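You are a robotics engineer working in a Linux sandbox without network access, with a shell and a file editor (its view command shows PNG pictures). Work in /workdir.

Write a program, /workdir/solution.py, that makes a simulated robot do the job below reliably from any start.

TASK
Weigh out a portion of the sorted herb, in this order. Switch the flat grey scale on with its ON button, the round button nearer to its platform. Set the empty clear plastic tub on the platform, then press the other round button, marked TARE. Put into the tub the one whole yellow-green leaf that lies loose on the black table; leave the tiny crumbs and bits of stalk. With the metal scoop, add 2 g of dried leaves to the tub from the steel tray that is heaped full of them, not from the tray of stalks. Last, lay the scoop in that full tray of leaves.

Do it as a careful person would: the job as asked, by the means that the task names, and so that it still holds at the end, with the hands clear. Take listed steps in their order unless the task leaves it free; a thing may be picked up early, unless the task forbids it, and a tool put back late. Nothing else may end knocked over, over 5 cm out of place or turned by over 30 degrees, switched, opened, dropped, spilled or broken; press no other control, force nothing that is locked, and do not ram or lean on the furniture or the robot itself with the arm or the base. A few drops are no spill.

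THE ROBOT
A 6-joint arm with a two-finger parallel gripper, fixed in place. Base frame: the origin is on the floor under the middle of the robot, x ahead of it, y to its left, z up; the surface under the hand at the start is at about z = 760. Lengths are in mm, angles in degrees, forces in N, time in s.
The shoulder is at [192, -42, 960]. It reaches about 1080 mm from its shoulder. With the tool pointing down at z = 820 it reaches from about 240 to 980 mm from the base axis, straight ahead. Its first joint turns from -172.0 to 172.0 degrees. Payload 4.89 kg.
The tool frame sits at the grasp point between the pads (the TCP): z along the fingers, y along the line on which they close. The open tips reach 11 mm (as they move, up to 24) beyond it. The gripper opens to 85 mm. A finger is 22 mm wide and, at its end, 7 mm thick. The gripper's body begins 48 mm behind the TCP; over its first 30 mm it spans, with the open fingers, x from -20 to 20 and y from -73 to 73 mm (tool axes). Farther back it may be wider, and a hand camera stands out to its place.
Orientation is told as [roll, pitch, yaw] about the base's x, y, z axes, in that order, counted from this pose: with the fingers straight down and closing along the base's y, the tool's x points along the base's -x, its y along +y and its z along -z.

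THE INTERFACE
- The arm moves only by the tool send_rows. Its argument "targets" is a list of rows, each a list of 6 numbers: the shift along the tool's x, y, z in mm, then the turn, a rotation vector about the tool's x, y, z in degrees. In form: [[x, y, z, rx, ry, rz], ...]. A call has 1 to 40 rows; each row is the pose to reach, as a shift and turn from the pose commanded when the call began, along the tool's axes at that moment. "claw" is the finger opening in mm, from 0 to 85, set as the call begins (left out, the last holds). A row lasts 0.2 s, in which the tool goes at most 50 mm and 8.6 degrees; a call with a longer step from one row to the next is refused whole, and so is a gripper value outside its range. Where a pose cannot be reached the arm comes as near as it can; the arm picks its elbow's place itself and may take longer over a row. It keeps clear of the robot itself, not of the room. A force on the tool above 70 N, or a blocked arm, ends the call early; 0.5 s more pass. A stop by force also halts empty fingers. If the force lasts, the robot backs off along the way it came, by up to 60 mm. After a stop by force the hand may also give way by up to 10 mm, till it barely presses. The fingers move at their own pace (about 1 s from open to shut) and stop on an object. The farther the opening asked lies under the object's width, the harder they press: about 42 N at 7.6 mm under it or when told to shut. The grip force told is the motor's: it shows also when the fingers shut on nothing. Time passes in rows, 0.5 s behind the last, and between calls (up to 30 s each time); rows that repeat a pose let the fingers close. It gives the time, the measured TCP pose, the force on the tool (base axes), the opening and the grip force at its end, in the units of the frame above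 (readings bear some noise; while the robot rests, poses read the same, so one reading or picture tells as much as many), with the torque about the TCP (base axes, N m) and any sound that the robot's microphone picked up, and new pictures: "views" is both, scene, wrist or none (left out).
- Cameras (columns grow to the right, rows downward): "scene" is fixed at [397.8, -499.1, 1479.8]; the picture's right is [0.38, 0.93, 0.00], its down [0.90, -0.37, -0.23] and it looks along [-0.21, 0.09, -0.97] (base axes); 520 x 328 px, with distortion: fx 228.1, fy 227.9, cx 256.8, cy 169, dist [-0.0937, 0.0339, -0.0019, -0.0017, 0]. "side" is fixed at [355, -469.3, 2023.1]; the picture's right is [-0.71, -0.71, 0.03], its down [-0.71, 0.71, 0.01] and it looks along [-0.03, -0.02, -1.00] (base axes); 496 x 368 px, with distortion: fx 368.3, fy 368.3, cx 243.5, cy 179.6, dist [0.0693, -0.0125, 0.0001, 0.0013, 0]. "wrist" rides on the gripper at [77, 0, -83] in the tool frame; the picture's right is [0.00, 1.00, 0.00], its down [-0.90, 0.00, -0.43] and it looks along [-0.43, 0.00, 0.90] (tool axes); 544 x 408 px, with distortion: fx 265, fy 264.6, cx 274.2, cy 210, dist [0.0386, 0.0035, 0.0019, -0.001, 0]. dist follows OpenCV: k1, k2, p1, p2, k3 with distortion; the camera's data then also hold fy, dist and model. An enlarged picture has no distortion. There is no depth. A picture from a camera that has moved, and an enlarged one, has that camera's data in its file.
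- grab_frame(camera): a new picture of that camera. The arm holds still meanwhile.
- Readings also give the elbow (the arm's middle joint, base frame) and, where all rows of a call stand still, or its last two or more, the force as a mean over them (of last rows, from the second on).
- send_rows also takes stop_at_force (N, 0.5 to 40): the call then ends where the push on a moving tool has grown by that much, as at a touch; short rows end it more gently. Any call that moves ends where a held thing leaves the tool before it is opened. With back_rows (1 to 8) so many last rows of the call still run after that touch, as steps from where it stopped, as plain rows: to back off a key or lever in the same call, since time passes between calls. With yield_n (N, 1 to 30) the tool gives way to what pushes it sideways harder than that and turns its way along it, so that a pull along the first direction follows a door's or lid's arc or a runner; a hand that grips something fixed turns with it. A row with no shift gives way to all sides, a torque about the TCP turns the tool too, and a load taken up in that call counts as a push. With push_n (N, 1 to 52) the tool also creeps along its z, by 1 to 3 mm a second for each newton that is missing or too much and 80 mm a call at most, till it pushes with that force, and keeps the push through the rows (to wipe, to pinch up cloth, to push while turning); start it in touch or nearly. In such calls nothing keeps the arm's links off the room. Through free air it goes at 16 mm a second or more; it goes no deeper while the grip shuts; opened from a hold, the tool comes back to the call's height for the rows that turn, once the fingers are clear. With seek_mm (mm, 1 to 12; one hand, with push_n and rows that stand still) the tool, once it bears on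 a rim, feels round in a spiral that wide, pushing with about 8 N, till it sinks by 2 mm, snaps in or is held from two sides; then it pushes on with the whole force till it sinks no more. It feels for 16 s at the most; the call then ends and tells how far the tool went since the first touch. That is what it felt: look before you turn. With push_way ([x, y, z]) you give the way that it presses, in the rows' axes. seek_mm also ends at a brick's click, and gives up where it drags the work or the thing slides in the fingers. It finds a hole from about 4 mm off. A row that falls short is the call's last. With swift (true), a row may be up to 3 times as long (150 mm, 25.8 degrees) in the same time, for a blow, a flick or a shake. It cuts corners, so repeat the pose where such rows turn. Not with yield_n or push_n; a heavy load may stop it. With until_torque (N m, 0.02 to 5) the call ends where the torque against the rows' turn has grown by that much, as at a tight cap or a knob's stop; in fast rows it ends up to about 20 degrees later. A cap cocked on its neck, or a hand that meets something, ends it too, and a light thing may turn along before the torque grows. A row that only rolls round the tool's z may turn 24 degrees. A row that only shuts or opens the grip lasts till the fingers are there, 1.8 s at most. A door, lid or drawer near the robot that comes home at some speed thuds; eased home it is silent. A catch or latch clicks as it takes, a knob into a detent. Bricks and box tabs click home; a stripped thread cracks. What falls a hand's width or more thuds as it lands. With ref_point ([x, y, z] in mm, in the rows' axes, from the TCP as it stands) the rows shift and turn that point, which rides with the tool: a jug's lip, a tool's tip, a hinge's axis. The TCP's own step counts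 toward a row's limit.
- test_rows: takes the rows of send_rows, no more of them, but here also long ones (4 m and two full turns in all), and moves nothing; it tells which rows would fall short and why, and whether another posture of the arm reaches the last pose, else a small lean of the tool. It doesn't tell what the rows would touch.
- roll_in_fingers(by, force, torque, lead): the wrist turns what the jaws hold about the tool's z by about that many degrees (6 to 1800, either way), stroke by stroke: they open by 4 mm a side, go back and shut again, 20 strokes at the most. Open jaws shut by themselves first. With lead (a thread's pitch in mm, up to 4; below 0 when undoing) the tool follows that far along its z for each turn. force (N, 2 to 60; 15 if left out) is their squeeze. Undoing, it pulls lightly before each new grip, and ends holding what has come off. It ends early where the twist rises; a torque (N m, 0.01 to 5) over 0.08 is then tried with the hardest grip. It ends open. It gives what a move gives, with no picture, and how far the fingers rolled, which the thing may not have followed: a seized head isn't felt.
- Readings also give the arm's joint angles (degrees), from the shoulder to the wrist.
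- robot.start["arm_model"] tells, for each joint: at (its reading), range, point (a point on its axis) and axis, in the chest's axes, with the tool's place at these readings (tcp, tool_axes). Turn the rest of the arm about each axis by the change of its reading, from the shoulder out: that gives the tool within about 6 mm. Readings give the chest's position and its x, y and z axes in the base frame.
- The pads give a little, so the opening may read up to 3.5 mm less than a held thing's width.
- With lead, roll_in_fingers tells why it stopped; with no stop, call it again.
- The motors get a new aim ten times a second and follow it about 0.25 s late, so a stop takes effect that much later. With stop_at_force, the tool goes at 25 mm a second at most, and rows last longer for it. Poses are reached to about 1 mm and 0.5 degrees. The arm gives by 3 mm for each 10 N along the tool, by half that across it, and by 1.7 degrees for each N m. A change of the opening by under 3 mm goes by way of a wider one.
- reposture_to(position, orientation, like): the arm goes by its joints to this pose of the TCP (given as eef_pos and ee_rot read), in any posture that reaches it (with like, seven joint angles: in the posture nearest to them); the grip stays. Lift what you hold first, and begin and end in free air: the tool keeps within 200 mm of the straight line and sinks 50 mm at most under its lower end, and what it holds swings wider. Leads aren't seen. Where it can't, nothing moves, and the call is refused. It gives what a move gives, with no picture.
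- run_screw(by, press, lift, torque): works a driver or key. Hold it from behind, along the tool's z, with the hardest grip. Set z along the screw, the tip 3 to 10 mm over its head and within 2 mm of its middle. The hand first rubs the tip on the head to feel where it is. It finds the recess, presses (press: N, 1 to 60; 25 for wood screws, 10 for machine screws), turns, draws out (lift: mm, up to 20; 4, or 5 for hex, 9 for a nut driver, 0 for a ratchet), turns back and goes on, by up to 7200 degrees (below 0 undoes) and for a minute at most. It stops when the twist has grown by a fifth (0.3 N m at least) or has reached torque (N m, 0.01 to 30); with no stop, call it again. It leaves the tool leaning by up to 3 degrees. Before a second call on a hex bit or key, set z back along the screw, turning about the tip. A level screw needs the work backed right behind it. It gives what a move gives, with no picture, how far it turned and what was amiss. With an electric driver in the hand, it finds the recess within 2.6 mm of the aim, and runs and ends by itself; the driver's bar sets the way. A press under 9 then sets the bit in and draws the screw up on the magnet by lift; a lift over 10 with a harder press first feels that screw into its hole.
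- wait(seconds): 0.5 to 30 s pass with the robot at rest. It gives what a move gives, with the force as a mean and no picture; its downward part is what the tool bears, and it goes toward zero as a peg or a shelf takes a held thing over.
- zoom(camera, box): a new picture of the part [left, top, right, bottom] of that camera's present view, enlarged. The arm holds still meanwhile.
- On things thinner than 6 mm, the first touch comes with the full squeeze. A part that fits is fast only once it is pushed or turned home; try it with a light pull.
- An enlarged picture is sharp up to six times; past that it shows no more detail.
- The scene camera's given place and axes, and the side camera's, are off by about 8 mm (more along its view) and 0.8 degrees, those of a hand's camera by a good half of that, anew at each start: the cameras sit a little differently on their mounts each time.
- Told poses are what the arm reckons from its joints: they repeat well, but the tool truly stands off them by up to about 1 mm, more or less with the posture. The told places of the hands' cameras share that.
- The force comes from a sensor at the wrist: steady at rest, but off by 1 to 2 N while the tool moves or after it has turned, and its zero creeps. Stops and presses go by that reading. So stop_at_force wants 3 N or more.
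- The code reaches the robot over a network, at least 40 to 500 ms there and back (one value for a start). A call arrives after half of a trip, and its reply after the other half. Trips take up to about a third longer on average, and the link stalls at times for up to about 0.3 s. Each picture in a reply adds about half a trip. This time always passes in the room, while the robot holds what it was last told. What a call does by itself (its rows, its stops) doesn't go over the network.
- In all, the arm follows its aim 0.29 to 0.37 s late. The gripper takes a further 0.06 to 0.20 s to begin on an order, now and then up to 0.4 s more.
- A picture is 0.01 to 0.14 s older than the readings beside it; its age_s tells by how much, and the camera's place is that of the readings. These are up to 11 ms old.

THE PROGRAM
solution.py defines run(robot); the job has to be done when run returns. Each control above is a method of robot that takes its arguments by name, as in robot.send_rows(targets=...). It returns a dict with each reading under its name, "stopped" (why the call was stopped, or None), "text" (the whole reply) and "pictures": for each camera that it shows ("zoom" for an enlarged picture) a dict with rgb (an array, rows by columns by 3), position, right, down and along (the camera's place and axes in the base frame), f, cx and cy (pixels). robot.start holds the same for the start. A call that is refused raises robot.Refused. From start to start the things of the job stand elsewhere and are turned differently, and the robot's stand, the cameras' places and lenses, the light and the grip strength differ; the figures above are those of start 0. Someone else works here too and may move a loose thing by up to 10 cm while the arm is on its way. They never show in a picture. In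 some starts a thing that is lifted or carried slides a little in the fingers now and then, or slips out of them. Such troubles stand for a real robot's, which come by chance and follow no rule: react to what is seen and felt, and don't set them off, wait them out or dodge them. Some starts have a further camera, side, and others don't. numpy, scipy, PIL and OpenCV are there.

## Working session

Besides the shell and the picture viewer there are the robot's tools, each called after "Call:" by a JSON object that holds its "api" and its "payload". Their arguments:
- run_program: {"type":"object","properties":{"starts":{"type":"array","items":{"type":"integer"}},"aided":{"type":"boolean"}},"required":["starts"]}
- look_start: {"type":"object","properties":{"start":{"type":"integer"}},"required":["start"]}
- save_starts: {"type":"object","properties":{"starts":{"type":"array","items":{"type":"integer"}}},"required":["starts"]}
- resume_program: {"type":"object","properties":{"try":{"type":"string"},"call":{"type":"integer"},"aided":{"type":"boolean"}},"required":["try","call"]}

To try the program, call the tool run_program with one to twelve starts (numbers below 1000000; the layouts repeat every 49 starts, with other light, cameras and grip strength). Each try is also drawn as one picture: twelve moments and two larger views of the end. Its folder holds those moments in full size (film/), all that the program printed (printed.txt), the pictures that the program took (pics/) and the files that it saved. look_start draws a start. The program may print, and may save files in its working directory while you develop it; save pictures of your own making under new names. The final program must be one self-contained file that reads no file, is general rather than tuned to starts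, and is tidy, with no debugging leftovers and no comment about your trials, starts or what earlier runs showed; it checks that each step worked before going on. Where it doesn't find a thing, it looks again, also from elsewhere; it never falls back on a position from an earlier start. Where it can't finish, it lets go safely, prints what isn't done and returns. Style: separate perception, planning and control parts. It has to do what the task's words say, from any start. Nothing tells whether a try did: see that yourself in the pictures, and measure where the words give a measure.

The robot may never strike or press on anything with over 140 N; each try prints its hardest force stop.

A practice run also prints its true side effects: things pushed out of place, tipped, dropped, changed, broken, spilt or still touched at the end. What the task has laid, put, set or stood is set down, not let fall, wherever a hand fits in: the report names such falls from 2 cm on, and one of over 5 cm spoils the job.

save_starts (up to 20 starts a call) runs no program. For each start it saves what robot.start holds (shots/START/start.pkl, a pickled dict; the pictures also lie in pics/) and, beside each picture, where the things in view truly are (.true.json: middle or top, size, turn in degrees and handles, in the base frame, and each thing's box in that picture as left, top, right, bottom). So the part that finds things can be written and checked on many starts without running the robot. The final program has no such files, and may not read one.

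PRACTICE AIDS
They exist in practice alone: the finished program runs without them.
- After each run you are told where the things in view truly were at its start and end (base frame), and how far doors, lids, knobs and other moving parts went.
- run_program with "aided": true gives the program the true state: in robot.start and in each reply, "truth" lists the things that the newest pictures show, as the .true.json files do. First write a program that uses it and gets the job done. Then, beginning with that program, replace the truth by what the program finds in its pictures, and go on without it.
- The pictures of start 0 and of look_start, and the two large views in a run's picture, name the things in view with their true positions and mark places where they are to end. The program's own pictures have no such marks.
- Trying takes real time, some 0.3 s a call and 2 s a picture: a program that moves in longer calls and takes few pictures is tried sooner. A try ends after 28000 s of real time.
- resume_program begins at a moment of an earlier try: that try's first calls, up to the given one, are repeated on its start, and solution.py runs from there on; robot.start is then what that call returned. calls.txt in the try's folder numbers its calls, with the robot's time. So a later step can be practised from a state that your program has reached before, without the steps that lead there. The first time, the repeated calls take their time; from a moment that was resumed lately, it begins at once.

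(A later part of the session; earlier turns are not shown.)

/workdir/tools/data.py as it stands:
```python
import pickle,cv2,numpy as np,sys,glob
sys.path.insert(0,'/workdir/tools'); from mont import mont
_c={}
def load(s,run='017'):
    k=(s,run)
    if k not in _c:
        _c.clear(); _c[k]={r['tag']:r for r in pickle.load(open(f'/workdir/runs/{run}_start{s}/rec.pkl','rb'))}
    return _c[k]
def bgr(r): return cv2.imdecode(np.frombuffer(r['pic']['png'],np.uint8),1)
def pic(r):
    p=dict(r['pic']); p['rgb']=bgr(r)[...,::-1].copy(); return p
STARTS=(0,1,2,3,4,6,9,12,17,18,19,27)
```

```bash
cd /workdir && cat src/c_things.py
```

```text
# ======================================================================================================
# Perception: the things of the job
# ======================================================================================================

# The scale's frame: origin on the table under the middle of the platform, x away from the display.
PLATFORM_HEIGHT = 21.0
ON_BUTTON, TARE_BUTTON = np.array([-98.0, -15.0, 19.0]), np.array([-119.0, -15.0, 19.0])
DISPLAY_MIDDLE = np.array([-108.0, 35.0, 18.0])
DISPLAY = (Outline.rounded((-126.2, -89.7), (-3.3, 74.2), 1, 18.2, -1, spacing=3)
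           + Outline.rounded((-122.7, -93.4), (1.2, 69.5), 1, 18.3, 1, spacing=3)
           + Outline.rounded((-141.7, -84.7), (-41.7, 77.7), 1, 18, spacing=3))
SCALE = (DISPLAY + Outline.rounded((-148.3, 85), (-82.7, 82.7), 12, 16.3)
         + Outline.rounded((-77.2, 76), (-73.8, 73.8), 13, PLATFORM_HEIGHT))

# The tub's frame has y along its length, a tray's frame has x along its length.
TUB_HALF, TUB_HEIGHT = np.array([73.6, 93.6]), 44.7
TUB = (Outline.rounded((-73.6, 73.6), (-93.6, 93.6), 24, TUB_HEIGHT, 1)
       + Outline.rounded((-69.3, 69.3), (-89.2, 89.2), 20, TUB_HEIGHT, -1)
       + Outline.rounded((-57.9, 57.9), (-77.7, 77.7), 14, 1.2, -1, spacing=6)
       + Outline.rounded((-54, 54), (-73.8, 73.8), 12, 1.2, 1, spacing=6))
TRAY = (Outline.rounded((-160, 160), (-113, 113), 32, 44, 1, spacing=6)
        + Outline.rounded((-147, 147), (-100, 100), 20, 44, 0, spacing=6))

# The scoop's frame: origin in the middle of the back plate's top edge, x toward the lip, z out of the bowl.
SCOOP_LIP = np.array([102.0, 0.0, -19.7])
SCOOP_NECK = np.array([-30.0, 0.0, -5.7])
SCOOP_DEPTH, RESTING_ROLL = 27.5, 12.8
SCOOP_RIM = np.array([[0, -30, 0]] + [[59.5 + 42.5 * np.cos(a) ** 0.72, 30 * np.sin(a), -19.7 * np.cos(a) ** 0.86]
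                                      for a in np.radians(np.linspace(-89.9, 89.9, 25))] + [[0, 30, 0]])
HANDLE_SIDE = np.array([[-4, 6.5, -5.7], [-16, 6, -5.7], [-30, 7.5, -5.7], [-44, 10, -5.7], [-54, 10.3, -5.7],
                        [-62, 7.5, -5.7], [-66, 2.5, -5.7]])
BOWL = Outline.through(SCOOP_RIM, spacing=3) + Outline.through([[0, 30, 0], [0, -30, 0]], spacing=2.5)
SCOOP = (replace(BOWL, inner_brighter=np.ones(len(BOWL.points)))
         + Outline.through(np.vstack([HANDLE_SIDE, HANDLE_SIDE[::-1] * [1, -1, 1]]), 1))


def accepted(places, least):
    places = best_first(places)
    return places[0] if places and places[0].score >= least else None


def find_scale(view, near, reach):
    return accepted(locate([view], SCALE, near, reach, range(0, 360, 6), step=5, count=3), 0.42)


def calibrate(views, scale):
    """The hand camera's true seat on its mount and the scale's place, from views of the scale."""
    def shape(numbers):
        for view in views:
            view.remount(numbers[3:])
        return SCALE.placed(Place(numbers[0], numbers[1], yaw=numbers[2]).pose)

    numbers = fit(views, shape, np.r_[scale.x, scale.y, scale.yaw, np.zeros(6)],
                  np.array([15, 15, 3, 4, 4, 7, 0.5, 0.5, 0.5]), (14, 10, 7, 5, 3, 2, 1.5, 1.5))
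    poorest = min(agreement([view], shape(numbers)) for view in views)
    return numbers[3:], Place(numbers[0], numbers[1], yaw=numbers[2], score=poorest)


def find_tub(view, near, reach):
    """The tub, standing on the table, on the platform or aslant between the two."""
    level = [place for height in (0, PLATFORM_HEIGHT)
             for place in locate([view], TUB, Place(near.x, near.y, TABLE_Z + height), reach, range(0, 180, 5))]
    best = best_first(level)[0]
    aslant = refine([view], TUB, best, z=10.0, pitch=6.0, roll=6.0)
    tub = accepted([best, replace(aslant, score=aslant.score - 0.12)], 0.5)
    return tub and tub.turned_like(near)


def find_scoop(view, near, reach, taken):
    """The scoop, lying on its bowl on the table; `taken` tells the spots where other things stand."""
    rough = search([view], SCOOP, Place(near.x, near.y, TABLE_Z + SCOOP_DEPTH), reach, range(0, 360, 6), 3, 6)
    return accepted([refine([view], SCOOP, replace(place, roll=roll), roll=6.0) for place in rough
                     if not taken(place.at([30, 0, 0])) for roll in (RESTING_ROLL, -RESTING_ROLL)], 0.48)


def scoop_in_hand(view, hold):
    """The scoop's pose in the tool frame as the view shows it, near `hold`; None if it is not made out."""
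    def slid(numbers):
        spin = cv2.Rodrigues(np.radians(numbers[3:]))[0]
        return hold @ Pose(numbers[:3] + SCOOP_NECK - spin @ SCOOP_NECK, spin)

    def shape(numbers):
        return BOWL.placed(view.tool @ slid(numbers))

    fits = []
    for roll, pitch in ((0, 0), (0, -6), (12, 0), (-12, 0), (0, 6), (0, 12), (0, 18), (0, 25), (0, 32)):
        numbers = fit([view], shape, [0, 0, 0, roll, pitch, 0], np.array([3, 1.5, 2, 10, 8, 3]), (5, 3, 2, 1.5, 1))
        fits.append((agreement([view], shape(numbers)) - 0.002 * np.linalg.norm(numbers[3:]), slid(numbers)))
    score, found = max(fits, key=lambda entry: entry[0])
    return found if score > 0.42 else None


def platform_colour(views, scale):
    """The grey of the scale's platform, against which other colours are judged."""
    points = grid_on(scale, (-55, 55), (-55, 55), 5, PLATFORM_HEIGHT)
    colours = [np.median(view.sample(view.rgb, view.project(points)), axis=(0, 1)) for view in views]
    return sorted(colours, key=sum)[(len(colours) - 1) // 2]


def plant_mask(rgb, grey, least=0.2):
    """Where a picture is yellow-green to tan."""
    red, green, blue = np.moveaxis(rgb.astype(np.float32) / grey.astype(np.float32), -1, 0)
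    lesser, redness = np.minimum(red, green), np.log((red + 0.05) / (green + 0.05))
    return ((lesser - blue) / (lesser + 0.1) > least) & (redness > -0.1) & (redness < 0.45)


def find_leaf(view, near, reach, grey):
    """The whole leaf that lies by itself; its yaw runs along its length."""
    step = float(np.clip(view.mm_per_pixel(near.origin), 0.8, 1.5))
    points = grid_on(Place(*near.origin), (-reach, reach), (-reach, reach), step, 4)
    rgb, seen = view.flatten(view.rgb, points)
    mask = (plant_mask(rgb, grey, 0.24) & seen).astype(np.uint8)
    solid = cv2.morphologyEx(mask, cv2.MORPH_OPEN, cv2.getStructuringElement(cv2.MORPH_ELLIPSE, (5, 5)))
    count, labels, stats, _ = cv2.connectedComponentsWithStats(solid)
    leaves = []
    for label in range(1, count):
        if not 350 < stats[label, cv2.CC_STAT_AREA] * step ** 2 < 1100:
            continue
        blob = points[labels == label][:, :2]
        spread, ways = np.linalg.eigh(np.cov(blob.T))
        width, length = 4 * np.sqrt(spread)
        leaf = Place(*blob.mean(axis=0), near.z, heading_of(ways[:, 1]))
        ring = view.project(leaf.at([toward(a) * [32, 25, 0] + UP * 4 for a in range(0, 360, 10)]))
        crowded = np.mean(plant_mask(view.sample(view.rgb, ring), grey, 0.24))
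        leaf.score = float(np.exp(-((length - 38) / 9) ** 2 - ((width - 23) / 7) ** 2 - (crowded / 0.25) ** 2))
        leaves.append(leaf.turned_like(near))
    return accepted(leaves, 0.55)


def find_trays(view, grey):
    """The steel trays in a view, fullest first; a tray's score is the share of its floor under herb."""
    trays = []
    for tray in locate([view], TRAY, view.on_table(), 400, range(0, 180, 4), step=4, count=6):
        if tray.score > 0.45 and all(tray.distance(other) > 200 for other in trays):
            rgb, seen = view.flatten(view.rgb, grid_on(tray, (-120, 120), (-75, 75), 4, 22))
            trays.append(replace(tray, score=(plant_mask(rgb, grey) & seen).sum() / max(seen.sum(), seen.size / 2)))
    return best_first(trays)


def herb_area_in_tub(view, tub, grey):
    """The area of the tub's floor, in square mm, that lies under leaves."""
    step = 0.7
    rgb, seen = view.flatten(view.rgb, grid_on(tub, (-62, 62), (-82, 82), step, 5))
    return float((plant_mask(rgb, grey) & seen).sum() * step ** 2)


def load_mask(views, hold, grey):
    """Leaves on the held scoop: they keep their place in pictures between which the hand has moved."""
    first = views[0]
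    margin = np.vstack([SCOOP_RIM, SCOOP_RIM[1:-1] * [1.2, 1.5, 1], SCOOP_RIM[1:-1] * [1.2, 1.5, 0]])
    region = np.zeros(first.shade.shape, np.uint8)
    cv2.fillConvexPoly(region, cv2.convexHull(first.project((first.tool @ hold).at(margin)).astype(np.int32)), 1)
    mask = region > 0
    for view in views:
        mask &= plant_mask(cv2.GaussianBlur(view.rgb, (0, 0), 0.8), grey, 0.22)
    for view in views[1:]:
        change = first.shade - view.shade
        change -= cv2.GaussianBlur(change, (0, 0), 3)
        detail = first.shade + view.shade
        detail -= cv2.GaussianBlur(detail, (0, 0), 3)
        mask &= cv2.GaussianBlur(change ** 2, (0, 0), 2.5) < 0.2 * cv2.GaussianBlur(detail ** 2, (0, 0), 2.5)
    return cv2.morphologyEx(mask.astype(np.uint8), cv2.MORPH_OPEN, np.ones((2, 2), np.uint8))


def load_area(views, hold, grey):
    """The area, in square mm, of the leaves that the held scoop carries."""
    bowl = (views[0].tool @ hold).at([60, 0, -15])
    depth = (bowl - views[0].origin) @ views[0].axes[:, 2]
    return float(load_mask(views, hold, grey).sum() * (depth / views[0].focal[0]) ** 2)


DIGIT_ROWS = """
    ...+++... ...+##... ...+++... ..++#++.. .....++.. .+######. ...+#++.. .###++++. ..++#++.. ..+###+..
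    ..#####.. ..+###... .+#####+. .+#####+. ....+##.. .###++++. ..#####+. .#######. .+##+###. .###+##+.
    .+#+.+#+. .#####... .##...##. .##...##. ...+###.. .##...... .+#+.+##. ......##. .##...##. .##...##.
    .##...##. .#+.##... ......##. ......##. ...#++#.. .##...... .##...... .....+#+. .##...##. +##...+#.
    .##...##. ....##... ......##. .....+##. ..+#.+#.. .##+##+.. +##.+++.. .....##.. .+#+.+##. +##...+#+
    .##...##. ....##... .....##+. ...+##+.. .+#..+#.. .#######. +######+. ....+#... ..#####.. .##+.+##.
    .##...##. ....##... ....##+.. ...+###+. .#+..+#.. .++...##+ +##+.+##. ....##... .+#+++#+. .+#####+.
    .##...##. ....##... ...##.... ......##. +#+..##+. ......+#+ +##...##+ ...+#+... +##...##+ ..+++.++.
    .##...##. ....##... ..##..... .+....##+ +#######+ ......+#+ .##...##+ ...##.... +#+...+#+ ......#+.
    .+#+.+#+. ....##... .##+..... +##...##+ .....##+. +##...##+ .##+..##. ..+##.... +##...##+ .##..+#+.
    ..#####.. .#######+ +#######. .#######. .....+#+. .#######. .+#####+. ..+#+.... .###+###. .+#####+.
    ...+++... .#######+ .+++++++. ..+###+.. ......+.. ..+###+.. ...+#++.. ..+++.... ..++#++.. ..+###+..
"""
DIGITS = [cv2.resize(np.float32([[".+#".index(dot) for dot in row] for row in DIGIT_ROWS.split()[digit::10]]),
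                     None, fx=4, fy=4, interpolation=cv2.INTER_LINEAR) for digit in range(10)]
BLANK = "blank"


def read_display(view, scale):
    """The grams on the scale's display, BLANK if it is switched off, None if it cannot be read."""
    scale = refine([view], DISPLAY, scale, (3, 2, 1.5))
    step, pitch = 0.4, 14.2
    across, down = np.meshgrid(np.arange(69, 2, -step), np.arange(-93.4, -122, -step))
    points = scale.at(np.stack([down, across, np.full_like(down, 18.3)], -1))
    shade, seen = view.flatten(view.shade, points)
    if scale.score < 0.4 or not seen.all():
        return None
    ink = cv2.morphologyEx(shade, cv2.MORPH_BLACKHAT, cv2.getStructuringElement(cv2.MORPH_ELLIPSE, (19, 19)))
    readings = []
    for count in (1, 2):
        number, worst = 0, 1.0
        for place in range(count):
            column = int(round((69 - 46.8 + (place - (count - 1) / 2) * pitch) / step))
            cell = ink[1:60, column - 23:column + 23]
            matches = [cv2.matchTemplate(cell, digit, cv2.TM_CCOEFF_NORMED).max() for digit in DIGITS]
            number, worst = 10 * number + int(np.argmax(matches)), min(worst, max(matches))
        readings.append((worst, number))
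    match, number = max(readings)
    if match > 0.78:
        return number
    glare = np.mean(view.flatten(view.rgb, points)[0].min(axis=2) > 235)
    return BLANK if np.percentile(ink[8:52, 45:150], 90) < 0.05 and glare < 0.05 else None
```

```bash
cd /workdir && cat src/d_planning.py src/e_control.py
```

```text
# ======================================================================================================
# Planning
# ======================================================================================================

def twist_between(begin, end):
    """The turn about the vertical from one pose to another, the short way round."""
    quaternion = Rotation.from_matrix(end.axes @ begin.axes.T).as_quat()
    return wrap(2 * np.degrees(np.arctan2(quaternion[2], quaternion[3])))


def glide(begin, end, speed=45.0, spin=8.0, pivot=(0, 0, 0), long_way=False, ease=False):
    """Poses after `begin` up to `end`, `speed` mm and `spin` degrees apart; the tool's `pivot` goes straight."""
    twist = twist_between(begin, end)
    swing = Rotation.from_matrix(turn("z", -twist) @ end.axes @ begin.axes.T).as_rotvec()
    if long_way:
        twist -= np.copysign(360.0, twist)
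    first, last = begin.at(pivot), end.at(pivot)
    angle = np.hypot(twist, np.degrees(np.linalg.norm(swing)))
    way = np.linalg.norm(last - first) + np.radians(angle) * np.linalg.norm(pivot)
    count = max(1, int(np.ceil(max(way / speed, angle / spin) * (np.pi / 2 if ease else 1))))
    parts = np.arange(1, count + 1) / count
    poses = []
    for part in (1 - np.cos(np.pi * parts)) / 2 if ease else parts:
        axes = turn("z", twist * part) @ Rotation.from_rotvec(swing * part).as_matrix() @ begin.axes
        poses.append(Pose(first + (last - first) * part - axes @ pivot, axes))
    return poses


def sketch(begin, end, long_way=False):
    """A way in few poses, enough to test it."""
    return glide(begin, end, speed=250, spin=35, long_way=long_way)


def viewpoints(point, heading, distance):
    """Tool poses from which the hand's camera sees a point above the fingers, the most wanted first."""
    sight = turn("y", -12.5) @ UP
    for swerve in (0, 30, -30, 60, -60):
        for lean in (12.5, 0, -12, -25):
            axes = tool_axes(heading + swerve, lean)
            yield Pose(point - axes @ (sight * distance + LENS_IN_TOOL), axes)


@dataclass
class Block:
    """The room that a thing takes up above the table, in its own frame."""
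    place: Place
    x: tuple
    y: tuple
    height: float
    rounding: float = 10.0

    def gaps(self, points):
        """How far points lie outside the footprint, and above the top."""
        local = Place(self.place.x, self.place.y, yaw=self.place.yaw).local(points)
        beyond = np.abs(local[..., :2] - [np.mean(self.x), np.mean(self.y)])
        beyond -= np.array([np.ptp(self.x), np.ptp(self.y)]) / 2 - self.rounding
        aside = np.linalg.norm(np.maximum(beyond, 0), axis=-1) + np.minimum(beyond.max(axis=-1), 0) - self.rounding
        return aside, local[..., 2] - self.height


def clearance(points, blocks):
    return min((float(np.maximum(*block.gaps(points)).min()) for block in blocks), default=np.inf)


def scale_block(scale):
    return Block(scale, (-148, 85), (-83, 83), PLATFORM_HEIGHT)


def tub_block(tub):
    return Block(tub, (-74, 74), (-94, 94), tub.z - TABLE_Z + TUB_HEIGHT, 24)


def tray_block(tray):
    return Block(tray, (-160, 160), (-113, 113), 45, 30)


def scoop_blocks(scoop):
    return [Block(scoop, (0, 102), (-30, 30), 35), Block(scoop, (-67, 0), (-11, 11), 33)]


def hand_points(opening):
    """Points on the outside of the gripper and its camera, in the tool frame."""
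    half = opening / 2
    depths, wide, thick = (-200, -100, -71, -27, 2, 24), (50, 50, 71, half + 33, half + 15, half + 7), (50, 45, 20, 17, 11, 11)
    rings = [box_corners(np.interp(z, depths, thick) * np.array([-1, 0, 1]),
                         np.interp(z, depths, wide) * np.array([-1, -0.5, 0.5, 1]), (z,)) for z in range(24, -201, -8)]
    return np.vstack(rings + [box_corners((50, 75, 100), (-30, 0, 30), (-68, -105))])


SCOOP_POINTS = np.vstack([SCOOP_RIM, HANDLE_SIDE - [0, 0, 11], box_corners((0, 40, 80), (-20, 0, 20), (-SCOOP_DEPTH,))])


@dataclass
class Grasp:
    """How to take a thing: the tool's pose at it, the way back from there, and where to carry it."""
    pose: Pose
    opening: float
    back: np.ndarray
    onward: list
    cost: float = 0.0
    final: bool = True

    def backed(self, distance):
        return self.pose.shifted(self.back * distance)

    @property
    def overhead(self):
        return Pose(self.pose.position + UP * 150, tool_axes(heading_of(self.pose.axes[:, 0])))

    @property
    def path(self):
        return [self.overhead, self.backed(110), self.pose] + self.onward

    def following(self, old, new):
        """The same grasp on a thing that has been seen a little off its old place."""
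        change = Place(*new.origin, new.yaw).pose @ Place(*old.origin, old.yaw).pose.inverse
        return replace(self, pose=change @ self.pose, back=change.axes @ self.back)


def cheapest_first(grasps):
    return sorted(grasps, key=lambda grasp: grasp.cost)


def tub_grasps(tub, scale):
    """Pinches of a wall of the tub, each with the way to the platform; walls toward the robot come first."""
    grasps = []
    for wall in (0, 90, 180, 270):
        grip = toward(wall) * (TUB_HALF[wall // 90 % 2] - 3.3) + UP * TUB_HEIGHT
        for side in (-1, 1):
            hold = Pose(grip, tool_axes(wall + 90 * side, 0, 13 * side))
            pose = tub.pose @ hold
            for yaw in (scale.yaw, scale.yaw + 180):
                goal = Place(scale.x, scale.y, TABLE_Z + PLATFORM_HEIGHT, yaw).pose @ hold
                above = goal.shifted(UP * 22)
                lifted = Pose(np.r_[pose.position[:2], max(above.position[2], pose.position[2] + 25)], pose.axes)
                cost = (scale.local(pose.position)[0] + 0.3 * scale.local(goal.position)[0]
                        + 0.4 * abs(wrap(yaw - tub.yaw)) + 20 * (wall % 180 > 0) + 5 * side)
                grasps.append(Grasp(pose, 38, -pose.axes[:, 2], [lifted] + sketch(lifted, above) + [goal], cost))
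    return cheapest_first(grasps)


def leaf_grasps(leaf, tub, blocks):
    """Pinches of the leaf, across its width if there is room, each with the way into the tub."""
    grasps = []
    for skew in (0, 15, -15, 30, -30, 50, -50, 70, -70, 90):
        opening = 18 + np.hypot(26 * np.cos(np.radians(skew)), 44 * np.sin(np.radians(skew)))
        for heading in (leaf.yaw + skew, leaf.yaw + skew + 180):
            pose = Pose(leaf.origin + UP * 27, tool_axes(heading))
            room = clearance(pose.at(hand_points(opening)), blocks)
            lifted = Pose(np.r_[pose.position[:2], tub.z + TUB_HEIGHT + 42], pose.axes)
            above = Pose(np.r_[tub.at([0, -35, 0])[:2], lifted.position[2]], pose.axes)
            cost = abs(skew) + 12 * max(0, 8 - room) + 0.05 * abs(wrap(heading - tub.yaw - 150))
            if room > 0:
                grasps.append(Grasp(pose, opening, UP, [lifted, above, above.shifted(-UP * 50)], cost))
    return cheapest_first(grasps)


WORKING_LEAN = 30.0
SEATING_PUSH = 10.0


def handle_grip(scoop, lean, skew=0.0, setback=0.0):
    """The tool's pose on the scoop's handle, a seating push short of the back plate."""
    behind = 1 + SEATING_PUSH + setback + 23.5 * np.sin(np.radians(lean)).clip(0) + 11 * np.cos(np.radians(lean))
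    return Pose(np.r_[scoop.at([-behind, 0, SCOOP_NECK[2]])[:2], scoop.z + 0.5], tool_axes(scoop.yaw + skew, lean))


def free_spot(scale):
    """Open table beside the scale, where the scoop can be turned round or laid down."""
    return Place(*scale.at([-50, 280, 0])[:2], TABLE_Z + SCOOP_DEPTH, scale.yaw + 90)


def scoop_grasps(scoop, scale, blocks):
    """Grips on the scoop's handle: the leaning one to work with, else one to move it to open table first."""
    def stays_over_bench(pose):
        wrist = pose.at([0, 0, -330])
        from_scale = np.linalg.norm(scale.local(wrist)[:2])
        return from_scale < max(460, scoop.distance(scale) + 60) and np.hypot(*wrist[:2]) > 300

    grasps = []
    for lean, setback, cost in ((WORKING_LEAN, 0, 0), (0, 0, 100), (-20, 8, 200)):
        for skew in (0, 6, -6, 12, -12):
            pose = handle_grip(scoop, lean, skew, setback)
            room = clearance(pose.at(hand_points(36)), blocks)
            held = np.vstack([(pose.inverse @ scoop.pose).at(SCOOP_POINTS), hand_points(20)])
            for long_way in (False, True):
                for lift in (25, 50, 85):
                    lifted, above = pose.shifted(UP * lift), handle_grip(free_spot(scale), lean).shifted(UP * lift)
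                    way = glide(lifted, above, 30, 12, long_way=long_way)
                    if lift == 85 or min(clearance(step.at(held), blocks) for step in way) > 8:
                        break
                if room > 0 and all(stays_over_bench(step) for step in [lifted] + way):
                    grasps.append(Grasp(pose, 36, UP, [lifted] + sketch(lifted, above, long_way),
                                        cost + 3 * abs(skew) + 30 * max(0, 7 - room) + 10 * long_way,
                                        final=lean == WORKING_LEAN))
    return cheapest_first(grasps)


class Scooping:
    """Ways for the tool that holds the scoop, told by where the scoop's lip is and how it is pitched."""

    def __init__(self, hold):
        self.hold = hold

    def pose(self, frame, lip, pitch, heading=90.0):
        axes = turn("ZY", [frame.yaw + heading, pitch])
        return Pose(frame.at(lip) - axes @ SCOOP_LIP, axes) @ self.hold.inverse

    def through(self, begin, frame, *legs):
        """Each leg is (lip, pitch, heading, mm a row)."""
        poses = [begin]
        for lip, pitch, heading, speed in legs:
            poses += glide(poses[-1], self.pose(frame, lip, pitch, heading), speed, min(6.0, 1.5 + speed / 4),
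                           self.hold.at(SCOOP_LIP), ease=speed > 30)
        return poses[1:]

    def dig(self, begin, tray, lane, stroke):
        """Down into the heap, along a lane across the tray, and up with the bowl level."""
        first = 25 - stroke
        return self.through(begin, tray, ([lane, first - 15, 100], 35, 90, 30), ([lane, first - 15, 44], 35, 90, 20),
                            ([lane, first, 12], 35, 90, 5), ([lane, 25, 12], 30, 90, 8), ([lane, 35, 50], 0, 90, 6),
                            ([lane / 2, 50, 120], -20, 90, 20))

    def tip_out(self, begin, frame, x, y, floor):
        """Tips the bowl past upright with its lip low over a floor."""
        return self.through(begin, frame, ([x, y, floor + 64], 30, 97, 25), ([x, y, floor + 51], 65, 105, 20),
                            ([x, y - 5, floor + 54], 115, 105, 20))


def shaking(pose, offset, times=3):
    return [pose.shifted(offset * sign) for sign in (1, -1) * times + (0,)]


# ======================================================================================================
# Control
# ======================================================================================================

class StepFailed(Exception):
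    """A step of the job could not be brought to its end."""


class Mishap(Exception):
    """A try at a step went wrong; the step may be tried again."""


class Dropped(Mishap):
    """What the fingers held has left them."""


class Arm:
    """Moves the tool between poses in the base frame and keeps track of the commanded pose."""

    MAX_ROWS = 40

    def __init__(self, robot):
        self.robot = robot
        self.reply = robot.start
        self.pose = pose_of(robot.start)

    @property
    def width(self):
        return self.reply["width"]

    def _rows(self, poses):
        relative = [self.pose.inverse @ pose for pose in poses]
        return [np.r_[step.position, Rotation.from_matrix(step.axes).as_rotvec(degrees=True)].tolist()
                for step in relative]

    def can_follow(self, poses):
        try:
            return "would fall short" not in self.robot.test_rows(targets=self._rows(poses))["text"]
        except self.robot.Refused:
            return False

    def way_round(self, goal, *onward):
        """Whether the arm must turn the long way round to a pose and go on from there; None if it cannot."""
        for long_way in (False, True) if abs(twist_between(self.pose, goal)) > 10 else (False,):
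            if self.can_follow(sketch(self.pose, goal, long_way) + list(onward)):
                return long_way
        return None

    def follow(self, poses, views=None, **options):
        """Runs through the poses. Returns False if a touch that was asked for ends the way early."""
        for first in range(0, len(poses), self.MAX_ROWS):
            batch = poses[first:first + self.MAX_ROWS]
            if views and first + self.MAX_ROWS >= len(poses):
                options["views"] = views
            begin, self.reply = self.pose, self.robot.send_rows(targets=self._rows(batch), **options)
            self.pose = pose_of(self.reply)
            why = self.reply["stopped"]
            if why and "left the tool" in why:
                raise Dropped("it slipped out of the fingers")
            if why and "stop_at_force" in options:
                if "row's line" in why:
                    self.pose = self._nearest_on([begin] + batch)
                return False
            if why or "out of reach" in self.reply["text"]:
                raise Mishap(why or "a pose was out of reach")
            astray = (np.linalg.norm(self.pose.position - batch[-1].position) > 2
                      or angle_between(self.pose.axes, batch[-1].axes) > 1)
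            if not astray or np.linalg.norm(self.reply["wrist_force"]) > 4:
                self.pose = batch[-1]
        return True

    def _nearest_on(self, path):
        nearest = []
        for begin, end in zip(path, path[1:]):
            step = end.position - begin.position
            part = np.clip((self.pose.position - begin.position) @ step / max(step @ step, 1e-9), 0, 1)
            nearest.append(Pose(begin.position + step * part, end.axes))
        return min(nearest, key=lambda pose: np.linalg.norm(pose.position - self.pose.position))

    def move(self, *goals, speed=45.0, spin=8.0, **options):
        poses = [self.pose]
        for goal in goals:
            poses += glide(poses[-1], goal, speed, spin)
        return self.follow(poses[1:], **options)

    def travel(self, goal, *onward, **options):
        """Goes through free air to a pose from which `onward` can follow; returns False if there is no way."""
        long_way = self.way_round(goal, *onward)
        return long_way is not None and self.follow(glide(self.pose, goal, long_way=long_way), **options)

    def shift(self, offset, **options):
        return self.move(self.pose.shifted(offset), **options)

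    def rise_to(self, height, **options):
        if self.pose.position[2] < height:
            self.shift(UP * (height - self.pose.position[2]), **options)

    def touch(self, offset, force, speed=2.0):
        """Moves slowly by at most `offset`; returns whether the tool met something."""
        return not self.shift(offset, speed=speed, stop_at_force=force)

    def grip(self, opening):
        self.follow([self.pose] * 2, claw=opening)
        return self.width

    def pause(self, seconds):
        self.reply = self.robot.wait(seconds=seconds)

    def heard(self, sound):
        return any(line.startswith("heard") and sound in line for line in self.reply["text"].splitlines())


class Eye:
    """The camera on the hand."""

    def __init__(self, arm):
        self.arm = arm
        self.mount = np.zeros(6)

    def _view(self, picture):
        return View(picture, pose_of(self.arm.reply), self.arm.width, self.mount)

    def view(self):
        """The picture that came with the last move, or else a new one."""
        return self.fresh_view() if "wrist" not in self.arm.reply["pictures"] else self._view(self.arm.reply["pictures"]["wrist"])

    def fresh_view(self):
        return self._view(self.arm.robot.grab_frame(camera="wrist")["pictures"]["wrist"])

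    def enlarged(self, view, point, half):
        """A new, enlarged picture of what lies within `half` mm of a point in the present view."""
        middle, extent = view.project(point), np.array([4 / 3, 1]) * half / view.mm_per_pixel(point)
        box = np.r_[np.clip(middle - extent, 0, view.size - 40), np.clip(middle + extent, 40, view.size)]
        return self._view(self.arm.robot.zoom(camera="wrist", box=[int(edge) for edge in box])["pictures"]["zoom"])

    def look_at(self, point, heading, distance, **options):
        """Brings the camera over a point and returns the view; None if the arm gets nowhere near."""
        self.arm.rise_to(TABLE_Z + 130)
        for pose in viewpoints(point, heading, distance):
            if self.arm.travel(pose, views="wrist", **options):
                return self.view()
        return None
```

```bash
cd /workdir && cat src/f_job.py dev/aid2.py dev/r1.py tools/pv.py
```

```text
# ======================================================================================================
# The job
# ======================================================================================================

PORTION = 2
TRIES = 5
BENCH = ([-90, -250, 0], [-90, 90, 0], [-90, 380, 0], [-90, -450, 0], [60, 200, 0])


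class Job:
    def __init__(self, robot):
        self.robot = robot
        self.arm = Arm(robot)
        self.eye = Eye(self.arm)
        self.scale = self.tub = self.leaf = self.scoop = self.grey = None
        self.trays = []
        self.hold = None
        self.leaf_area = 0.0

    # ---- looking ---------------------------------------------------------------------------------------

    def bench_views(self, headings=(180,)):
        for heading in headings:
            for spot in BENCH:
                view = self.eye.look_at(self.scale.at(spot), self.scale.yaw + heading, 480, claw=85)
                if view:
                    yield view

    def seek(self, name, find, last):
        """Finds a thing from close above: where it was last seen, else anywhere on the bench."""
        def confirmed(place):
            for heading in (180, 130):
                view = self.eye.look_at(np.r_[place.origin[:2], TABLE_Z], self.scale.yaw + heading, 320, claw=85)
                found = view and find(view, place, 170)
                if found:
                    return found
            return None

        place = last and confirmed(last)
        if place:
            return place
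        for view in self.bench_views((180, 130, 230)):
            place = find(view, view.on_table(), 350)
            place = place and confirmed(place)
            if place:
                return place
        raise StepFailed(f"the {name} was not found")

    def find_leaf(self, view, near, reach):
        leaf = find_leaf(view, near, reach, self.grey)
        return None if leaf is None or self.taken(leaf.origin) else leaf

    def find_scoop(self, view, near, reach):
        return find_scoop(view, near, reach, self.taken)

    def fixed_blocks(self):
        return [scale_block(self.scale)] + [tray_block(tray) for tray in self.trays] + ([tub_block(self.tub)] if self.tub else [])

    def taken(self, point):
        return any(block.gaps(point)[0] < 0 for block in self.fixed_blocks())

    def reading(self, view=None):
        """What the display shows, seen from here if that can be, else from right above it."""
        for heading in (None, 90, 140, 200):
            if heading:
                view = self.eye.look_at(self.scale.at(DISPLAY_MIDDLE), self.scale.yaw + heading, 300)
                self.scale = (view and find_scale(view, self.scale, 130)) or self.scale
            if view:
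                shown = read_display(self.eye.enlarged(view, self.scale.at(DISPLAY_MIDDLE), 62), self.scale)
                if shown is not None:
                    return shown
        raise StepFailed("the display could not be read")

    # ---- handling --------------------------------------------------------------------------------------

    def attempt(self, action):
        """Repeats an action until it reports that it has been done."""
        reason = "it did not hold"
        for _ in range(TRIES):
            try:
                if action():
                    return
            except Mishap as mishap:
                reason = str(mishap)
                self.let_go()
        raise StepFailed(reason)

    def let_go(self):
        """Sets down what the hand may hold and takes the hand up and clear."""
        if self.hold and self.arm.width > 12:
            self.park_scoop()
        self.hold = None
        self.arm.grip(min(85.0, max(self.arm.width + 10, 30.0)))
        self.arm.rise_to(TABLE_Z + 150, speed=20)

    def close_in(self, name, find, place, plan):
        """Brings the open fingers round a thing, watching it all the way. Returns the grasp and its place."""
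        unseen = 0
        for _ in range(2 * TRIES):
            self.arm.rise_to(TABLE_Z + 120, speed=25)
            grasp = next((grasp for grasp in plan(place) if self.arm.travel(*grasp.path, claw=grasp.opening)), None)
            if grasp is None:
                raise StepFailed(f"there is no way to grip the {name}")
            for distance, leeway in ((110, 8), (45, 4), (0, 4)):
                guard = {} if distance > 100 else dict(speed=10, stop_at_force=5)
                arrived = self.arm.move(grasp.backed(distance), views="wrist", **guard)
                seen = find(self.eye.view(), place, 130)
                if seen is None and unseen >= 2 and arrived:
                    continue
                if seen is None or not arrived or seen.distance(place) > leeway or abs(wrap(seen.yaw - place.yaw)) > 8:
                    break
                grasp, place = grasp.following(place, seen), seen
            else:
                return grasp, place
            self.arm.move(grasp.backed(110), speed=20)
            seen = self.seek(name, find, seen or place)
            unseen, place = (unseen + 1 if seen.distance(place) < 4 else 0), seen
        raise Mishap(f"the fingers did not get round the {name}")

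    def press(self, button):
        """Presses a button of the scale with shut fingers; returns the view from above it afterwards."""
        def over(height):
            return Pose(self.scale.at(button) + UP * (24 + height), tool_axes(self.scale.yaw + 90))

        self.arm.rise_to(TABLE_Z + 120)
        if not self.arm.travel(over(100), claw=0, views="wrist"):
            raise StepFailed("the button is out of reach")
        for height, leeway in ((12, 130), (None, 3)):
            seen = find_scale(self.eye.view(), self.scale, 130)
            if seen is None or seen.distance(self.scale) > leeway:
                self.scale = self.seek("scale", find_scale, self.scale)
                raise Mishap("the scale was not where it had been")
            if height:
                self.scale = seen
                self.arm.move(over(100), over(height), speed=25, views="wrist")
        self.arm.touch(-UP * 19, 6)
        self.arm.move(over(100), speed=25, views="wrist")
        return self.eye.view()

    # ---- the steps -------------------------------------------------------------------------------------

    def scale_guesses(self):
        """Places at which the scale may be: from the fixed cameras, then from looking round with the hand."""
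        views = [View(picture) for name, picture in self.robot.start["pictures"].items() if name != "wrist"]
        ahead = heading_of(self.arm.pose.position)
        guesses = [find_scale(view, view.on_table(), 750) for view in views + [self.eye.view()]]
        yield from best_first(guess for guess in guesses if guess)
        for swerve in (0, -30, 30, -60, 55):
            view = self.eye.look_at(toward(ahead + swerve) * 520 + UP * TABLE_Z, ahead + swerve + 180, 480)
            guess = view and find_scale(view, view.on_table(), 500)
            if guess:
                yield guess

    def study_scale(self, scale):
        """Looks at the scale from three sides, which also shows how the hand's camera sits on its mount."""
        views = []
        for heading, distance in ((180, 450), (270, 320), (180, 320), (90, 320), (90, 230)):
            view = self.eye.look_at(scale.at([-31, 0, 0]), scale.yaw + heading, distance)
            found = view and find_scale(view, scale, 130)
            if found:
                views, scale = views + [view] if found.distance(scale) < 30 else [view], found
            elif not views:
                return False
        mount, scale = calibrate(views, scale)
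        if len(views) < 3 or scale.score < 0.5:
            return False
        self.eye.mount, self.scale, self.grey = mount, scale, platform_colour(views, scale)
        return True

    def survey(self):
        self.arm.rise_to(TABLE_Z + 360)
        if not any(self.study_scale(guess) for guess in self.scale_guesses()):
            raise StepFailed("the scale was not found")
        self.find_trays()

    def find_trays(self):
        for spot, heading in (([170, 200, 0], 180), ([170, 300, 0], 150), ([170, 0, 0], 180), ([0, 0, 0], 180)):
            view = self.eye.look_at(self.scale.at(spot), self.scale.yaw + heading, 470)
            trays = find_trays(view, self.grey) if view else []
            if trays and trays[0].score > 0.7:
                self.trays = [tray.turned_like(self.scale) for tray in trays]
                return
        raise StepFailed("the tray of leaves was not found")

    def switch_on(self):
        def once():
            if self.reading() != BLANK:
                return True
            view = self.press(ON_BUTTON)
            self.arm.pause(1.0)
            return self.reading(view) != BLANK

        self.attempt(once)

    def tub_is_on_platform(self):
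        offset = self.scale.local(self.tub.origin)
        return (np.abs(offset[:2]).max() < 10 and abs(offset[2] - PLATFORM_HEIGHT) < 6
                and abs(wrap(self.tub.yaw - self.scale.yaw, 180)) < 7)

    def place_tub(self):
        def once():
            self.tub = self.seek("tub", find_tub, self.tub)
            if self.tub_is_on_platform():
                self.tub = self.tub.turned_like(self.scale)
                return True
            grasp, self.tub = self.close_in("tub", find_tub, self.tub, lambda tub: tub_grasps(tub, self.scale))
            if not 2 < self.arm.grip(0) < 14:
                raise Mishap("the fingers missed the tub's wall")
            self.arm.move(grasp.onward[0], speed=15)
            self.arm.move(*grasp.onward[1:-1], speed=25, spin=6)
            self.tub = Place(self.scale.x, self.scale.y, yaw=self.scale.yaw)
            self.arm.touch(-UP * 28, 3)
            self.arm.grip(30)
            self.arm.shift(-self.arm.pose.axes[:, 2] * 70, speed=15)
            return False

        self.attempt(once)

    def tare(self):
        def once():
            view = self.press(TARE_BUTTON)
            for _ in range(3):
                self.arm.pause(1.0)
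                if self.reading(view) == 0:
                    return True
                view = self.eye.view()
            return False

        if self.reading() in (BLANK, 0):
            raise StepFailed("the scale does not show the tub's weight")
        self.attempt(once)

    def add_leaf(self):
        def plan(leaf):
            return leaf_grasps(leaf, self.tub, self.fixed_blocks() + (scoop_blocks(self.scoop) if self.scoop else []))

        def in_tub():
            view = self.eye.look_at(self.tub.origin, self.scale.yaw + 90, 280, claw=85)
            self.leaf_area = herb_area_in_tub(self.eye.enlarged(view, self.tub.origin, 110), self.tub, self.grey)
            return self.leaf_area > 300

        def once():
            if self.leaf and in_tub():
                return True
            self.leaf = self.seek("leaf", self.find_leaf, self.leaf)
            grasp, self.leaf = self.close_in("leaf", self.find_leaf, self.leaf, plan)
            self.arm.touch(-UP * 8, 4)
            self.arm.shift(UP * 3)
            if self.arm.grip(20) < 21.5:
                raise Mishap("the fingers missed the leaf")
            self.arm.move(*grasp.onward, speed=20)
            self.arm.touch(-UP * 8, 3)
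            self.arm.grip(self.arm.width + 14)
            self.arm.shift(UP * 70, speed=20)
            return False

        self.scoop = self.seek("scoop", self.find_scoop, self.scoop)
        self.attempt(once)

    def take_scoop(self):
        """Takes the scoop in the working grip and leaves it over the free spot."""
        def once():
            self.scoop = self.seek("scoop", self.find_scoop, self.scoop)
            grasp, self.scoop = self.close_in("scoop", self.find_scoop, self.scoop,
                                              lambda scoop: scoop_grasps(scoop, self.scale, self.fixed_blocks()))
            self.arm.grip(24)
            self.arm.shift(toward(self.scoop.yaw) * SEATING_PUSH, speed=2)
            if not 14 < self.arm.grip(0) < 24:
                raise Mishap("the fingers missed the scoop's handle")
            self.hold = self.arm.pose.inverse @ self.scoop.pose
            self.arm.move(grasp.onward[0], speed=12)
            self.arm.move(*grasp.onward[1:], speed=25, spin=7, views="wrist")
            self.scoop = free_spot(self.scale)
            if not grasp.final:
                self.park_scoop()
                return False
            self.working_hold = self.hold
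            self.check_hold(self.eye.view())
            return True

        self.attempt(once)

    def check_hold(self, view):
        """Follows how the scoop sits in the fingers."""
        if self.arm.width < 12:
            raise Dropped("the scoop slipped out of the fingers")
        self.hold = scoop_in_hand(view, self.hold) or self.hold
        lip_moved = np.linalg.norm(self.hold.at(SCOOP_LIP) - self.working_hold.at(SCOOP_LIP))
        if lip_moved > 25 or angle_between(self.hold.axes, self.working_hold.axes) > 30:
            raise Mishap("the scoop slid in the fingers")

    def park_scoop(self):
        """Lays the held scoop on the free spot."""
        spot = free_spot(self.scale)
        self.arm.move(Pose(self.arm.pose.position, self.arm.pose.axes))
        lying = spot.pose @ self.hold.inverse
        self.arm.move(Pose(np.r_[lying.position[:2], max(self.arm.pose.position[2], lying.position[2] + 20)], lying.axes), speed=25, spin=6)
        self.arm.move(lying.shifted(UP * 15), speed=15)
        self.arm.touch(-UP * 25, 3)
        self.arm.grip(36)
        self.hold, self.scoop = None, spot
        self.arm.shift(UP * 90, speed=20)


import pickle, time
LOG=open('log.txt','w')
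def log(*a):
    LOG.write(' '.join(str(np.round(x,2).tolist()) if isinstance(x,(np.ndarray,float)) else str(x) for x in a)+'\n'); LOG.flush()
def _short(x):
    if isinstance(x,Place): return f'P({x.x:.0f},{x.y:.0f},{x.z-760:.0f} y{x.yaw:.0f} p{x.pitch:.0f} r{x.roll:.0f} s{x.score:.2f})'
    if isinstance(x,Pose): return f'Pose{x.position.round(1).tolist()}{Rotation.from_matrix(x.axes).as_euler("xyz",degrees=True).round(1).tolist()}'
    if isinstance(x,(list,tuple)): return '['+','.join(_short(y) for y in x[:4])+']'
    if isinstance(x,Grasp): return f'Grasp({_short(x.pose)} c{x.cost:.0f} f{x.final})'
    if isinstance(x,np.ndarray): return str(x.round(1).tolist())[:80]
    if isinstance(x,float): return f'{x:.2f}'
    return str(x)[:60] if not isinstance(x,View) else 'view'
class Spy:
    now=0; n=0; npic=0
    def __init__(s,robot): s.r=robot; s.start=robot.start; s.Refused=robot.Refused
    def __getattr__(s,k):
        def f(**kw):
            Spy.n+=1
            try: r=getattr(s.r,k)(**kw)
            except s.Refused as e: log('   refused',k,str(e)[:150]); raise
            Spy.now=r.get('time_s',Spy.now); Spy.npic+=bool(r.get('pictures'))
            if k=='test_rows' and 'would fall' in r['text']: log('     no:',r['text'][r['text'].index('would fall'):][:110].replace('\n',' '))
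            if r.get('stopped'): log('   stop:',r['stopped'][:90],r['eef_pos'],r['wrist_force'])
            if 'heard' in r.get('text',''): log('   ',[l for l in r['text'].splitlines() if l.startswith('heard')])
            return r
        return f
def _traced(name,f,enter=False):
    def g(*a,**k):
        if enter: log(f'{Spy.now:.0f}s #{Spy.n} > {name}',*[x for x in a if isinstance(x,str)])
        try: r=f(*a,**k)
        except Exception as e: log(f'{Spy.now:.0f}s #{Spy.n} {name} raised',repr(e)); raise
        if not enter or r is not None: log(f'{Spy.now:.0f}s #{Spy.n} p{Spy.npic}   {name} =',_short(r))
        return r
    return g
for _n in ('find_scale','calibrate','find_tub','find_scoop','find_leaf','find_trays','read_display','scoop_in_hand','herb_area_in_tub','load_area'):
    globals()[_n]=_traced(_n,globals()[_n])
for _n,_f in list(vars(Job).items()):
    if callable(_f) and not _n.startswith('_') and _n not in ('taken','fixed_blocks','find_leaf','find_scoop','bench_views','scale_guesses','attempt','reading','check_hold'): setattr(Job,_n,_traced(_n,_f,True))
Arm.grip=_traced('grip',Arm.grip)
def run(robot):
    job=Job(Spy(robot))
    try:
        for step in (job.survey,job.switch_on,job.place_tub,job.tare,job.add_leaf,job.take_scoop): step()
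        job.park_scoop(); print('done',Spy.now,Spy.n,Spy.npic)
    except StepFailed as e: print('FAILED',e,Spy.now)
import time
exec(open('/workdir/tools/data.py').read())
for _f in ('a_geometry','b_vision','c_things'):
    try: exec(open(f'/workdir/src/{_f}.py').read())
    except FileNotFoundError: pass
def view(r,mount=np.zeros(6)): return View(pic(r),pose_of(r),r['width'],mount)
def scale_of(r):
    t=r['truth']['scale platform_top']; return Place(*t['top'][:2],760,t['yaw']+90)
def place_of(r,n,dyaw=0):
    t=r['truth'][n]; return Place(*t['centre'][:2],760,t['yaw']+dyaw)
def draw(v,outs=(),k=1,mask=True):
    im=v.rgb[...,::-1].copy()
    if mask: im[v.clear==0,2]=110
    if k!=1: im=cv2.resize(im,None,fx=k,fy=k,interpolation=cv2.INTER_CUBIC)
    for o,c in zip(outs,[(0,255,0),(0,0,255),(255,0,255),(255,255,0)]*5):
        for u in (v.project(o.points)+.5)*k-.5:
            if 0<=u[0]<im.shape[1]-1 and 0<=u[1]<im.shape[0]-1: im[int(round(u[1])),int(round(u[0]))]=c
    return im
def crop(v,outs,k=3,pad=20,size=(400,300)):
    u=v.project(outs[0].points); c=(u.min(0)+u.max(0))/2; k=min(size[0]/(np.ptp(u[:,0])+pad),size[1]/(np.ptp(u[:,1])+pad))
    M=np.array([[k,0,size[0]/2-k*c[0]],[0,k,size[1]/2-k*c[1]]])
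    im=cv2.warpAffine(v.rgb[...,::-1],M,size,flags=cv2.INTER_CUBIC)
    for o,col in zip(outs,[(0,255,0),(0,0,255),(255,0,255),(255,255,0)]*5):
        for p in v.project(o.points)@M[:,:2].T+M[:,2]:
            if np.all(np.abs(p)<1e4): cv2.circle(im,(int(round(p[0])),int(round(p[1]))),1,col,-1)
    return im
def err(p,t,period=360): 
    l=t.local(p.origin); return np.array([l[0],l[1],wrap(p.yaw-t.yaw,period)])
np.set_printoptions(precision=1,suppress=True,linewidth=220)
MM=pickle.load(open('/workdir/tools/mounts.pkl','rb'))
def rr(q,q0,rad,sg,sp=4):
    m=Outline.rounded((-q0[0],q0[0]),(-q0[1],q0[1]),rad,q[2],sg,sp)
    m.points[:,:2]*=np.array(q[:2])/q0[:2]; return m
import json
def truth(s):
    T={}
    for f in glob.glob(f'/workdir/shots/{s}/pics/*.true.json'):
        J=json.load(open(f)); J=J if isinstance(J,list) else J.get('things',J)
        for t in J: T[t['name']+('_top' if 'top' in t else '')]=t
    return {'truth':T}
```

```bash
cd /workdir && ls runs | tail -12 && ls runs/019_start0 runs/019_start0/pics | head -80 && tail -25 runs/019_start0/log.txt && cat tools/data.py && cat dev/e14.py
```

```text
017_start4
017_start6
017_start9
018_start3
019_start0
019_start1
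019_start17
019_start19
019_start26
019_start3
019_start35
019_start7
runs/019_start0:
calls.txt
film
film.png
log.txt
pics
printed.txt
solution.py

runs/019_start0/pics:
000_scene.json
000_scene.png
000_side.json
000_side.png
000_wrist.json
000_wrist.png
002_wrist.json
002_wrist.png
004_wrist.json
004_wrist.png
007_wrist.json
007_wrist.png
009_wrist.json
009_wrist.png
012_wrist.json
012_wrist.png
014_wrist.json
014_wrist.png
019_wrist.json
019_wrist.png
022_wrist.json
022_wrist.png
023_zoom.json
023_zoom.png
025_wrist.json
025_wrist.png
027_wrist.json
027_wrist.png
030_wrist.json
030_wrist.png
032_zoom.json
032_zoom.png
037_wrist.json
037_wrist.png
039_wrist.json
039_wrist.png
057_wrist.json
057_wrist.png
058_wrist.json
058_wrist.png
060_wrist.json
060_wrist.png
071_wrist.json
071_wrist.png
073_wrist.json
073_wrist.png
075_zoom.json
075_zoom.png
077_wrist.json
077_wrist.png
078_wrist.json
078_wrist.png
082_wrist.json
082_wrist.png
085_wrist.json
085_wrist.png
088_wrist.json
088_wrist.png
090_wrist.json
090_wrist.png
093_wrist.json
093_wrist.png
096_wrist.json
096_wrist.png
099_wrist.json
099_wrist.png
101_wrist.json
101_wrist.png
104_wrist.json
104_wrist.png
124s #87 p33   seek = P(271,-622,0 y315 p0 r0 s0.69)
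124s #87 press raised Mishap('the scale was not where it had been')
124s #87 > let_go
125s #88 p33   grip = 84.90
125s #88 > press
128s #90 p34   find_scale = P(269,-623,0 y314 p0 r0 s0.74)
130s #91 p35   find_scale = None
130s #91 > seek scale
135s #94 p36   find_scale = None
138s #96 p37   find_scale = P(271,-621,0 y315 p0 r0 s0.69)
138s #96 p37   seek = P(271,-621,0 y315 p0 r0 s0.69)
138s #96 press raised Mishap('the scale was not where it had been')
138s #96 > let_go
139s #97 p37   grip = 84.90
139s #97 > press
142s #99 p38   find_scale = P(269,-623,0 y314 p0 r0 s0.75)
144s #100 p39   find_scale = None
144s #100 > seek scale
149s #103 p40   find_scale = None
152s #105 p41   find_scale = P(271,-622,0 y315 p0 r0 s0.68)
152s #105 p41   seek = P(271,-622,0 y315 p0 r0 s0.68)
152s #105 press raised Mishap('the scale was not where it had been')
152s #105 > let_go
154s #106 p41   grip = 85.20
154s #106 tare raised StepFailed('the scale was not where it had been')
import pickle,cv2,numpy as np,sys,glob
sys.path.insert(0,'/workdir/tools'); from mont import mont
_c={}
def load(s,run='017'):
    k=(s,run)
    if k not in _c:
        _c.clear(); _c[k]={r['tag']:r for r in pickle.load(open(f'/workdir/runs/{run}_start{s}/rec.pkl','rb'))}
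    return _c[k]
def bgr(r): return cv2.imdecode(np.frombuffer(r['pic']['png'],np.uint8),1)
def pic(r):
    p=dict(r['pic']); p['rgb']=bgr(r)[...,::-1].copy(); return p
STARTS=(0,1,2,3,4,6,9,12,17,18,19,27)
def run(robot):
    robot=Spy(robot); a=Arm(robot); T=robot.T; L=30
    mode={328:0,579:1,522:2,462:3,271:4,494:5,516:6,555:7}[int(robot.start['eef_pos'][0])]
    robot.grab_frame(camera='side')
    S,ty=prelim(robot,a,T,L=L,tare=mode%4!=0); Y=Place(*S.at([260,294,0])[:2],760,ty)
    G=turn('x',-12)@tool_axes(0,L); tip=G.T@np.array([122.5,0,-21])
    def pose(t,pitch,roll=0,hd=90):
        R=turn('z',ty+hd)@turn('y',pitch)@turn('x',roll)@G
        return t-R@tip,R
    def go(t,pitch,roll=0,hd=90,**kw):
        p,R=pose(t,pitch,roll,hd)
        room=round(a.room(p,R))
        ok=a.move(p,R,pivot=tip,**kw)
        log(S.local(t).round(),pitch,roll,room,a.width,a.reply['time_s'],a.reply['wrist_force'])
        return ok
    def shake(d,n=3,**kw):
        p,R=a.position,a.axes
        a.send([(p+np.array(d)*s,R) for s in [1,-1]*n+[0]],swift=True,**kw)
    for k,x in enumerate([-60,0,-95,-30,30]):
        hd=90; P=lambda y,z: Y.at([x,y,z])
        if mode in (0,1):
            v=8 if mode==0 else 1.6
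            go(P(-50,110),35,speed=30,spin=6); go(P(-50,42),35,speed=20)
            go(P(-35,11),35,speed=min(v,5)); go(P(25,11),30,speed=v); go(P(35,50),0,speed=min(v*2,6),spin=3)
        elif mode==2:
            go(P(-40,110),25,speed=30,spin=6); go(P(-40,45),25,speed=20)
            go(P(-25,20),25,speed=3); go(P(55,20),22,speed=4); go(P(62,55),0,speed=4,spin=3)
        elif mode==3:
            go(P(-35,110),60,speed=30,spin=6); go(P(-35,42),60,speed=20)
            go(P(-35,4),60,speed=4,stop_at_force=4); go(P(0,5),30,speed=4,spin=2); go(P(30,5),25,speed=4); go(P(40,50),0,speed=5,spin=3)
        elif mode==4:
            go(P(-40,110),30,speed=30,spin=6); go(P(-40,45),30,speed=20)
            go(P(22,9),30,speed=4); go(P(45,18),15,speed=4,spin=2); go(P(55,55),-5,speed=5,spin=3)
        elif mode==5:
            go(P(-45,110),28,speed=30,spin=6); go(P(-45,42),28,speed=20)
            a.send([pose(P(-20,16),28),pose(P(10,13),26),pose(P(40,15),22),pose(P(55,35),15),pose(P(58,55),8),pose(P(58,65),0)])
        elif mode==6:
            go(P(-50,110),30,speed=30,spin=6); go(P(-50,42),30,speed=20)
            a.send([pose(P(-50+i*2.5,max(11,42-i*3.5)),30,[0,7,14,7,0,-7,-14,-7][i%8]) for i in range(1,33)]); go(P(40,50),0,speed=5,spin=3)
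        else:
            hd=25; y=[-20,20,-40,0,40][k]; P=lambda s,z: Y.at([0,y,z]+toward(hd)*s)
            go(P(-20,110),14,hd=hd,speed=30,spin=6); go(P(-20,45),14,hd=hd,speed=20)
            go(P(10,12),14,hd=hd,speed=3,stop_at_force=6); go(P(75,12),12,hd=hd,speed=4,stop_at_force=6); go(P(85,55),-5,hd=hd,speed=5,spin=3)
        go(Y.at([x*.5,60,150]),-35,speed=20,spin=6)
        shake(toward(ty+90)*25,views='wrist'); keep(f'c{k}_a_load',a.reply,'wrist')
        go(Y.at([x*.5,50,140]),-5,speed=20,spin=6)
        hd=105
        go(S.at([5,-10,130]),-5,speed=35,spin=6,ease=True)
        go(S.at([5,-20,85]),30,hd=97,speed=25,spin=7)
        go(S.at([5,-20,72]),65,hd=hd,speed=20,spin=5,views='wrist'); keep(f'c{k}_b_65',a.reply,'wrist')
        go(S.at([5,-25,75]),115,hd=hd,speed=20,spin=5)
        d=toward(ty+hd); shake(d*10)
        go(S.at([0,0,130]),10,hd=92,speed=25,spin=7)
        go(S.at([35,75,290]),0,-14,speed=35,spin=7,views='wrist'); keep(f'c{k}_c_look',a.reply,'wrist')
        keep(f'c{k}_d_zoom',boxat(robot,a,S.at([-30,0,23]),90),'zoom')
    go(Y.at([-20,50,140]),0,speed=35,spin=6)
    go(Y.at([45,40,28]),8,hd=35,speed=25,spin=7); a.grip(35); a.shift([0,0,150],views='wrist'); keep('final_tray',a.reply,'wrist')
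    R=tool_axes(ty+180,25.5); a.move(S.at([-30,0,260])-R@LENS_IN_TOOL,R,claw=85,views='wrist'); keep('final_wrist',a.reply,'wrist')
    keep('final_zoom',boxat(robot,a,S.at([-30,0,25]),105),'zoom')
```

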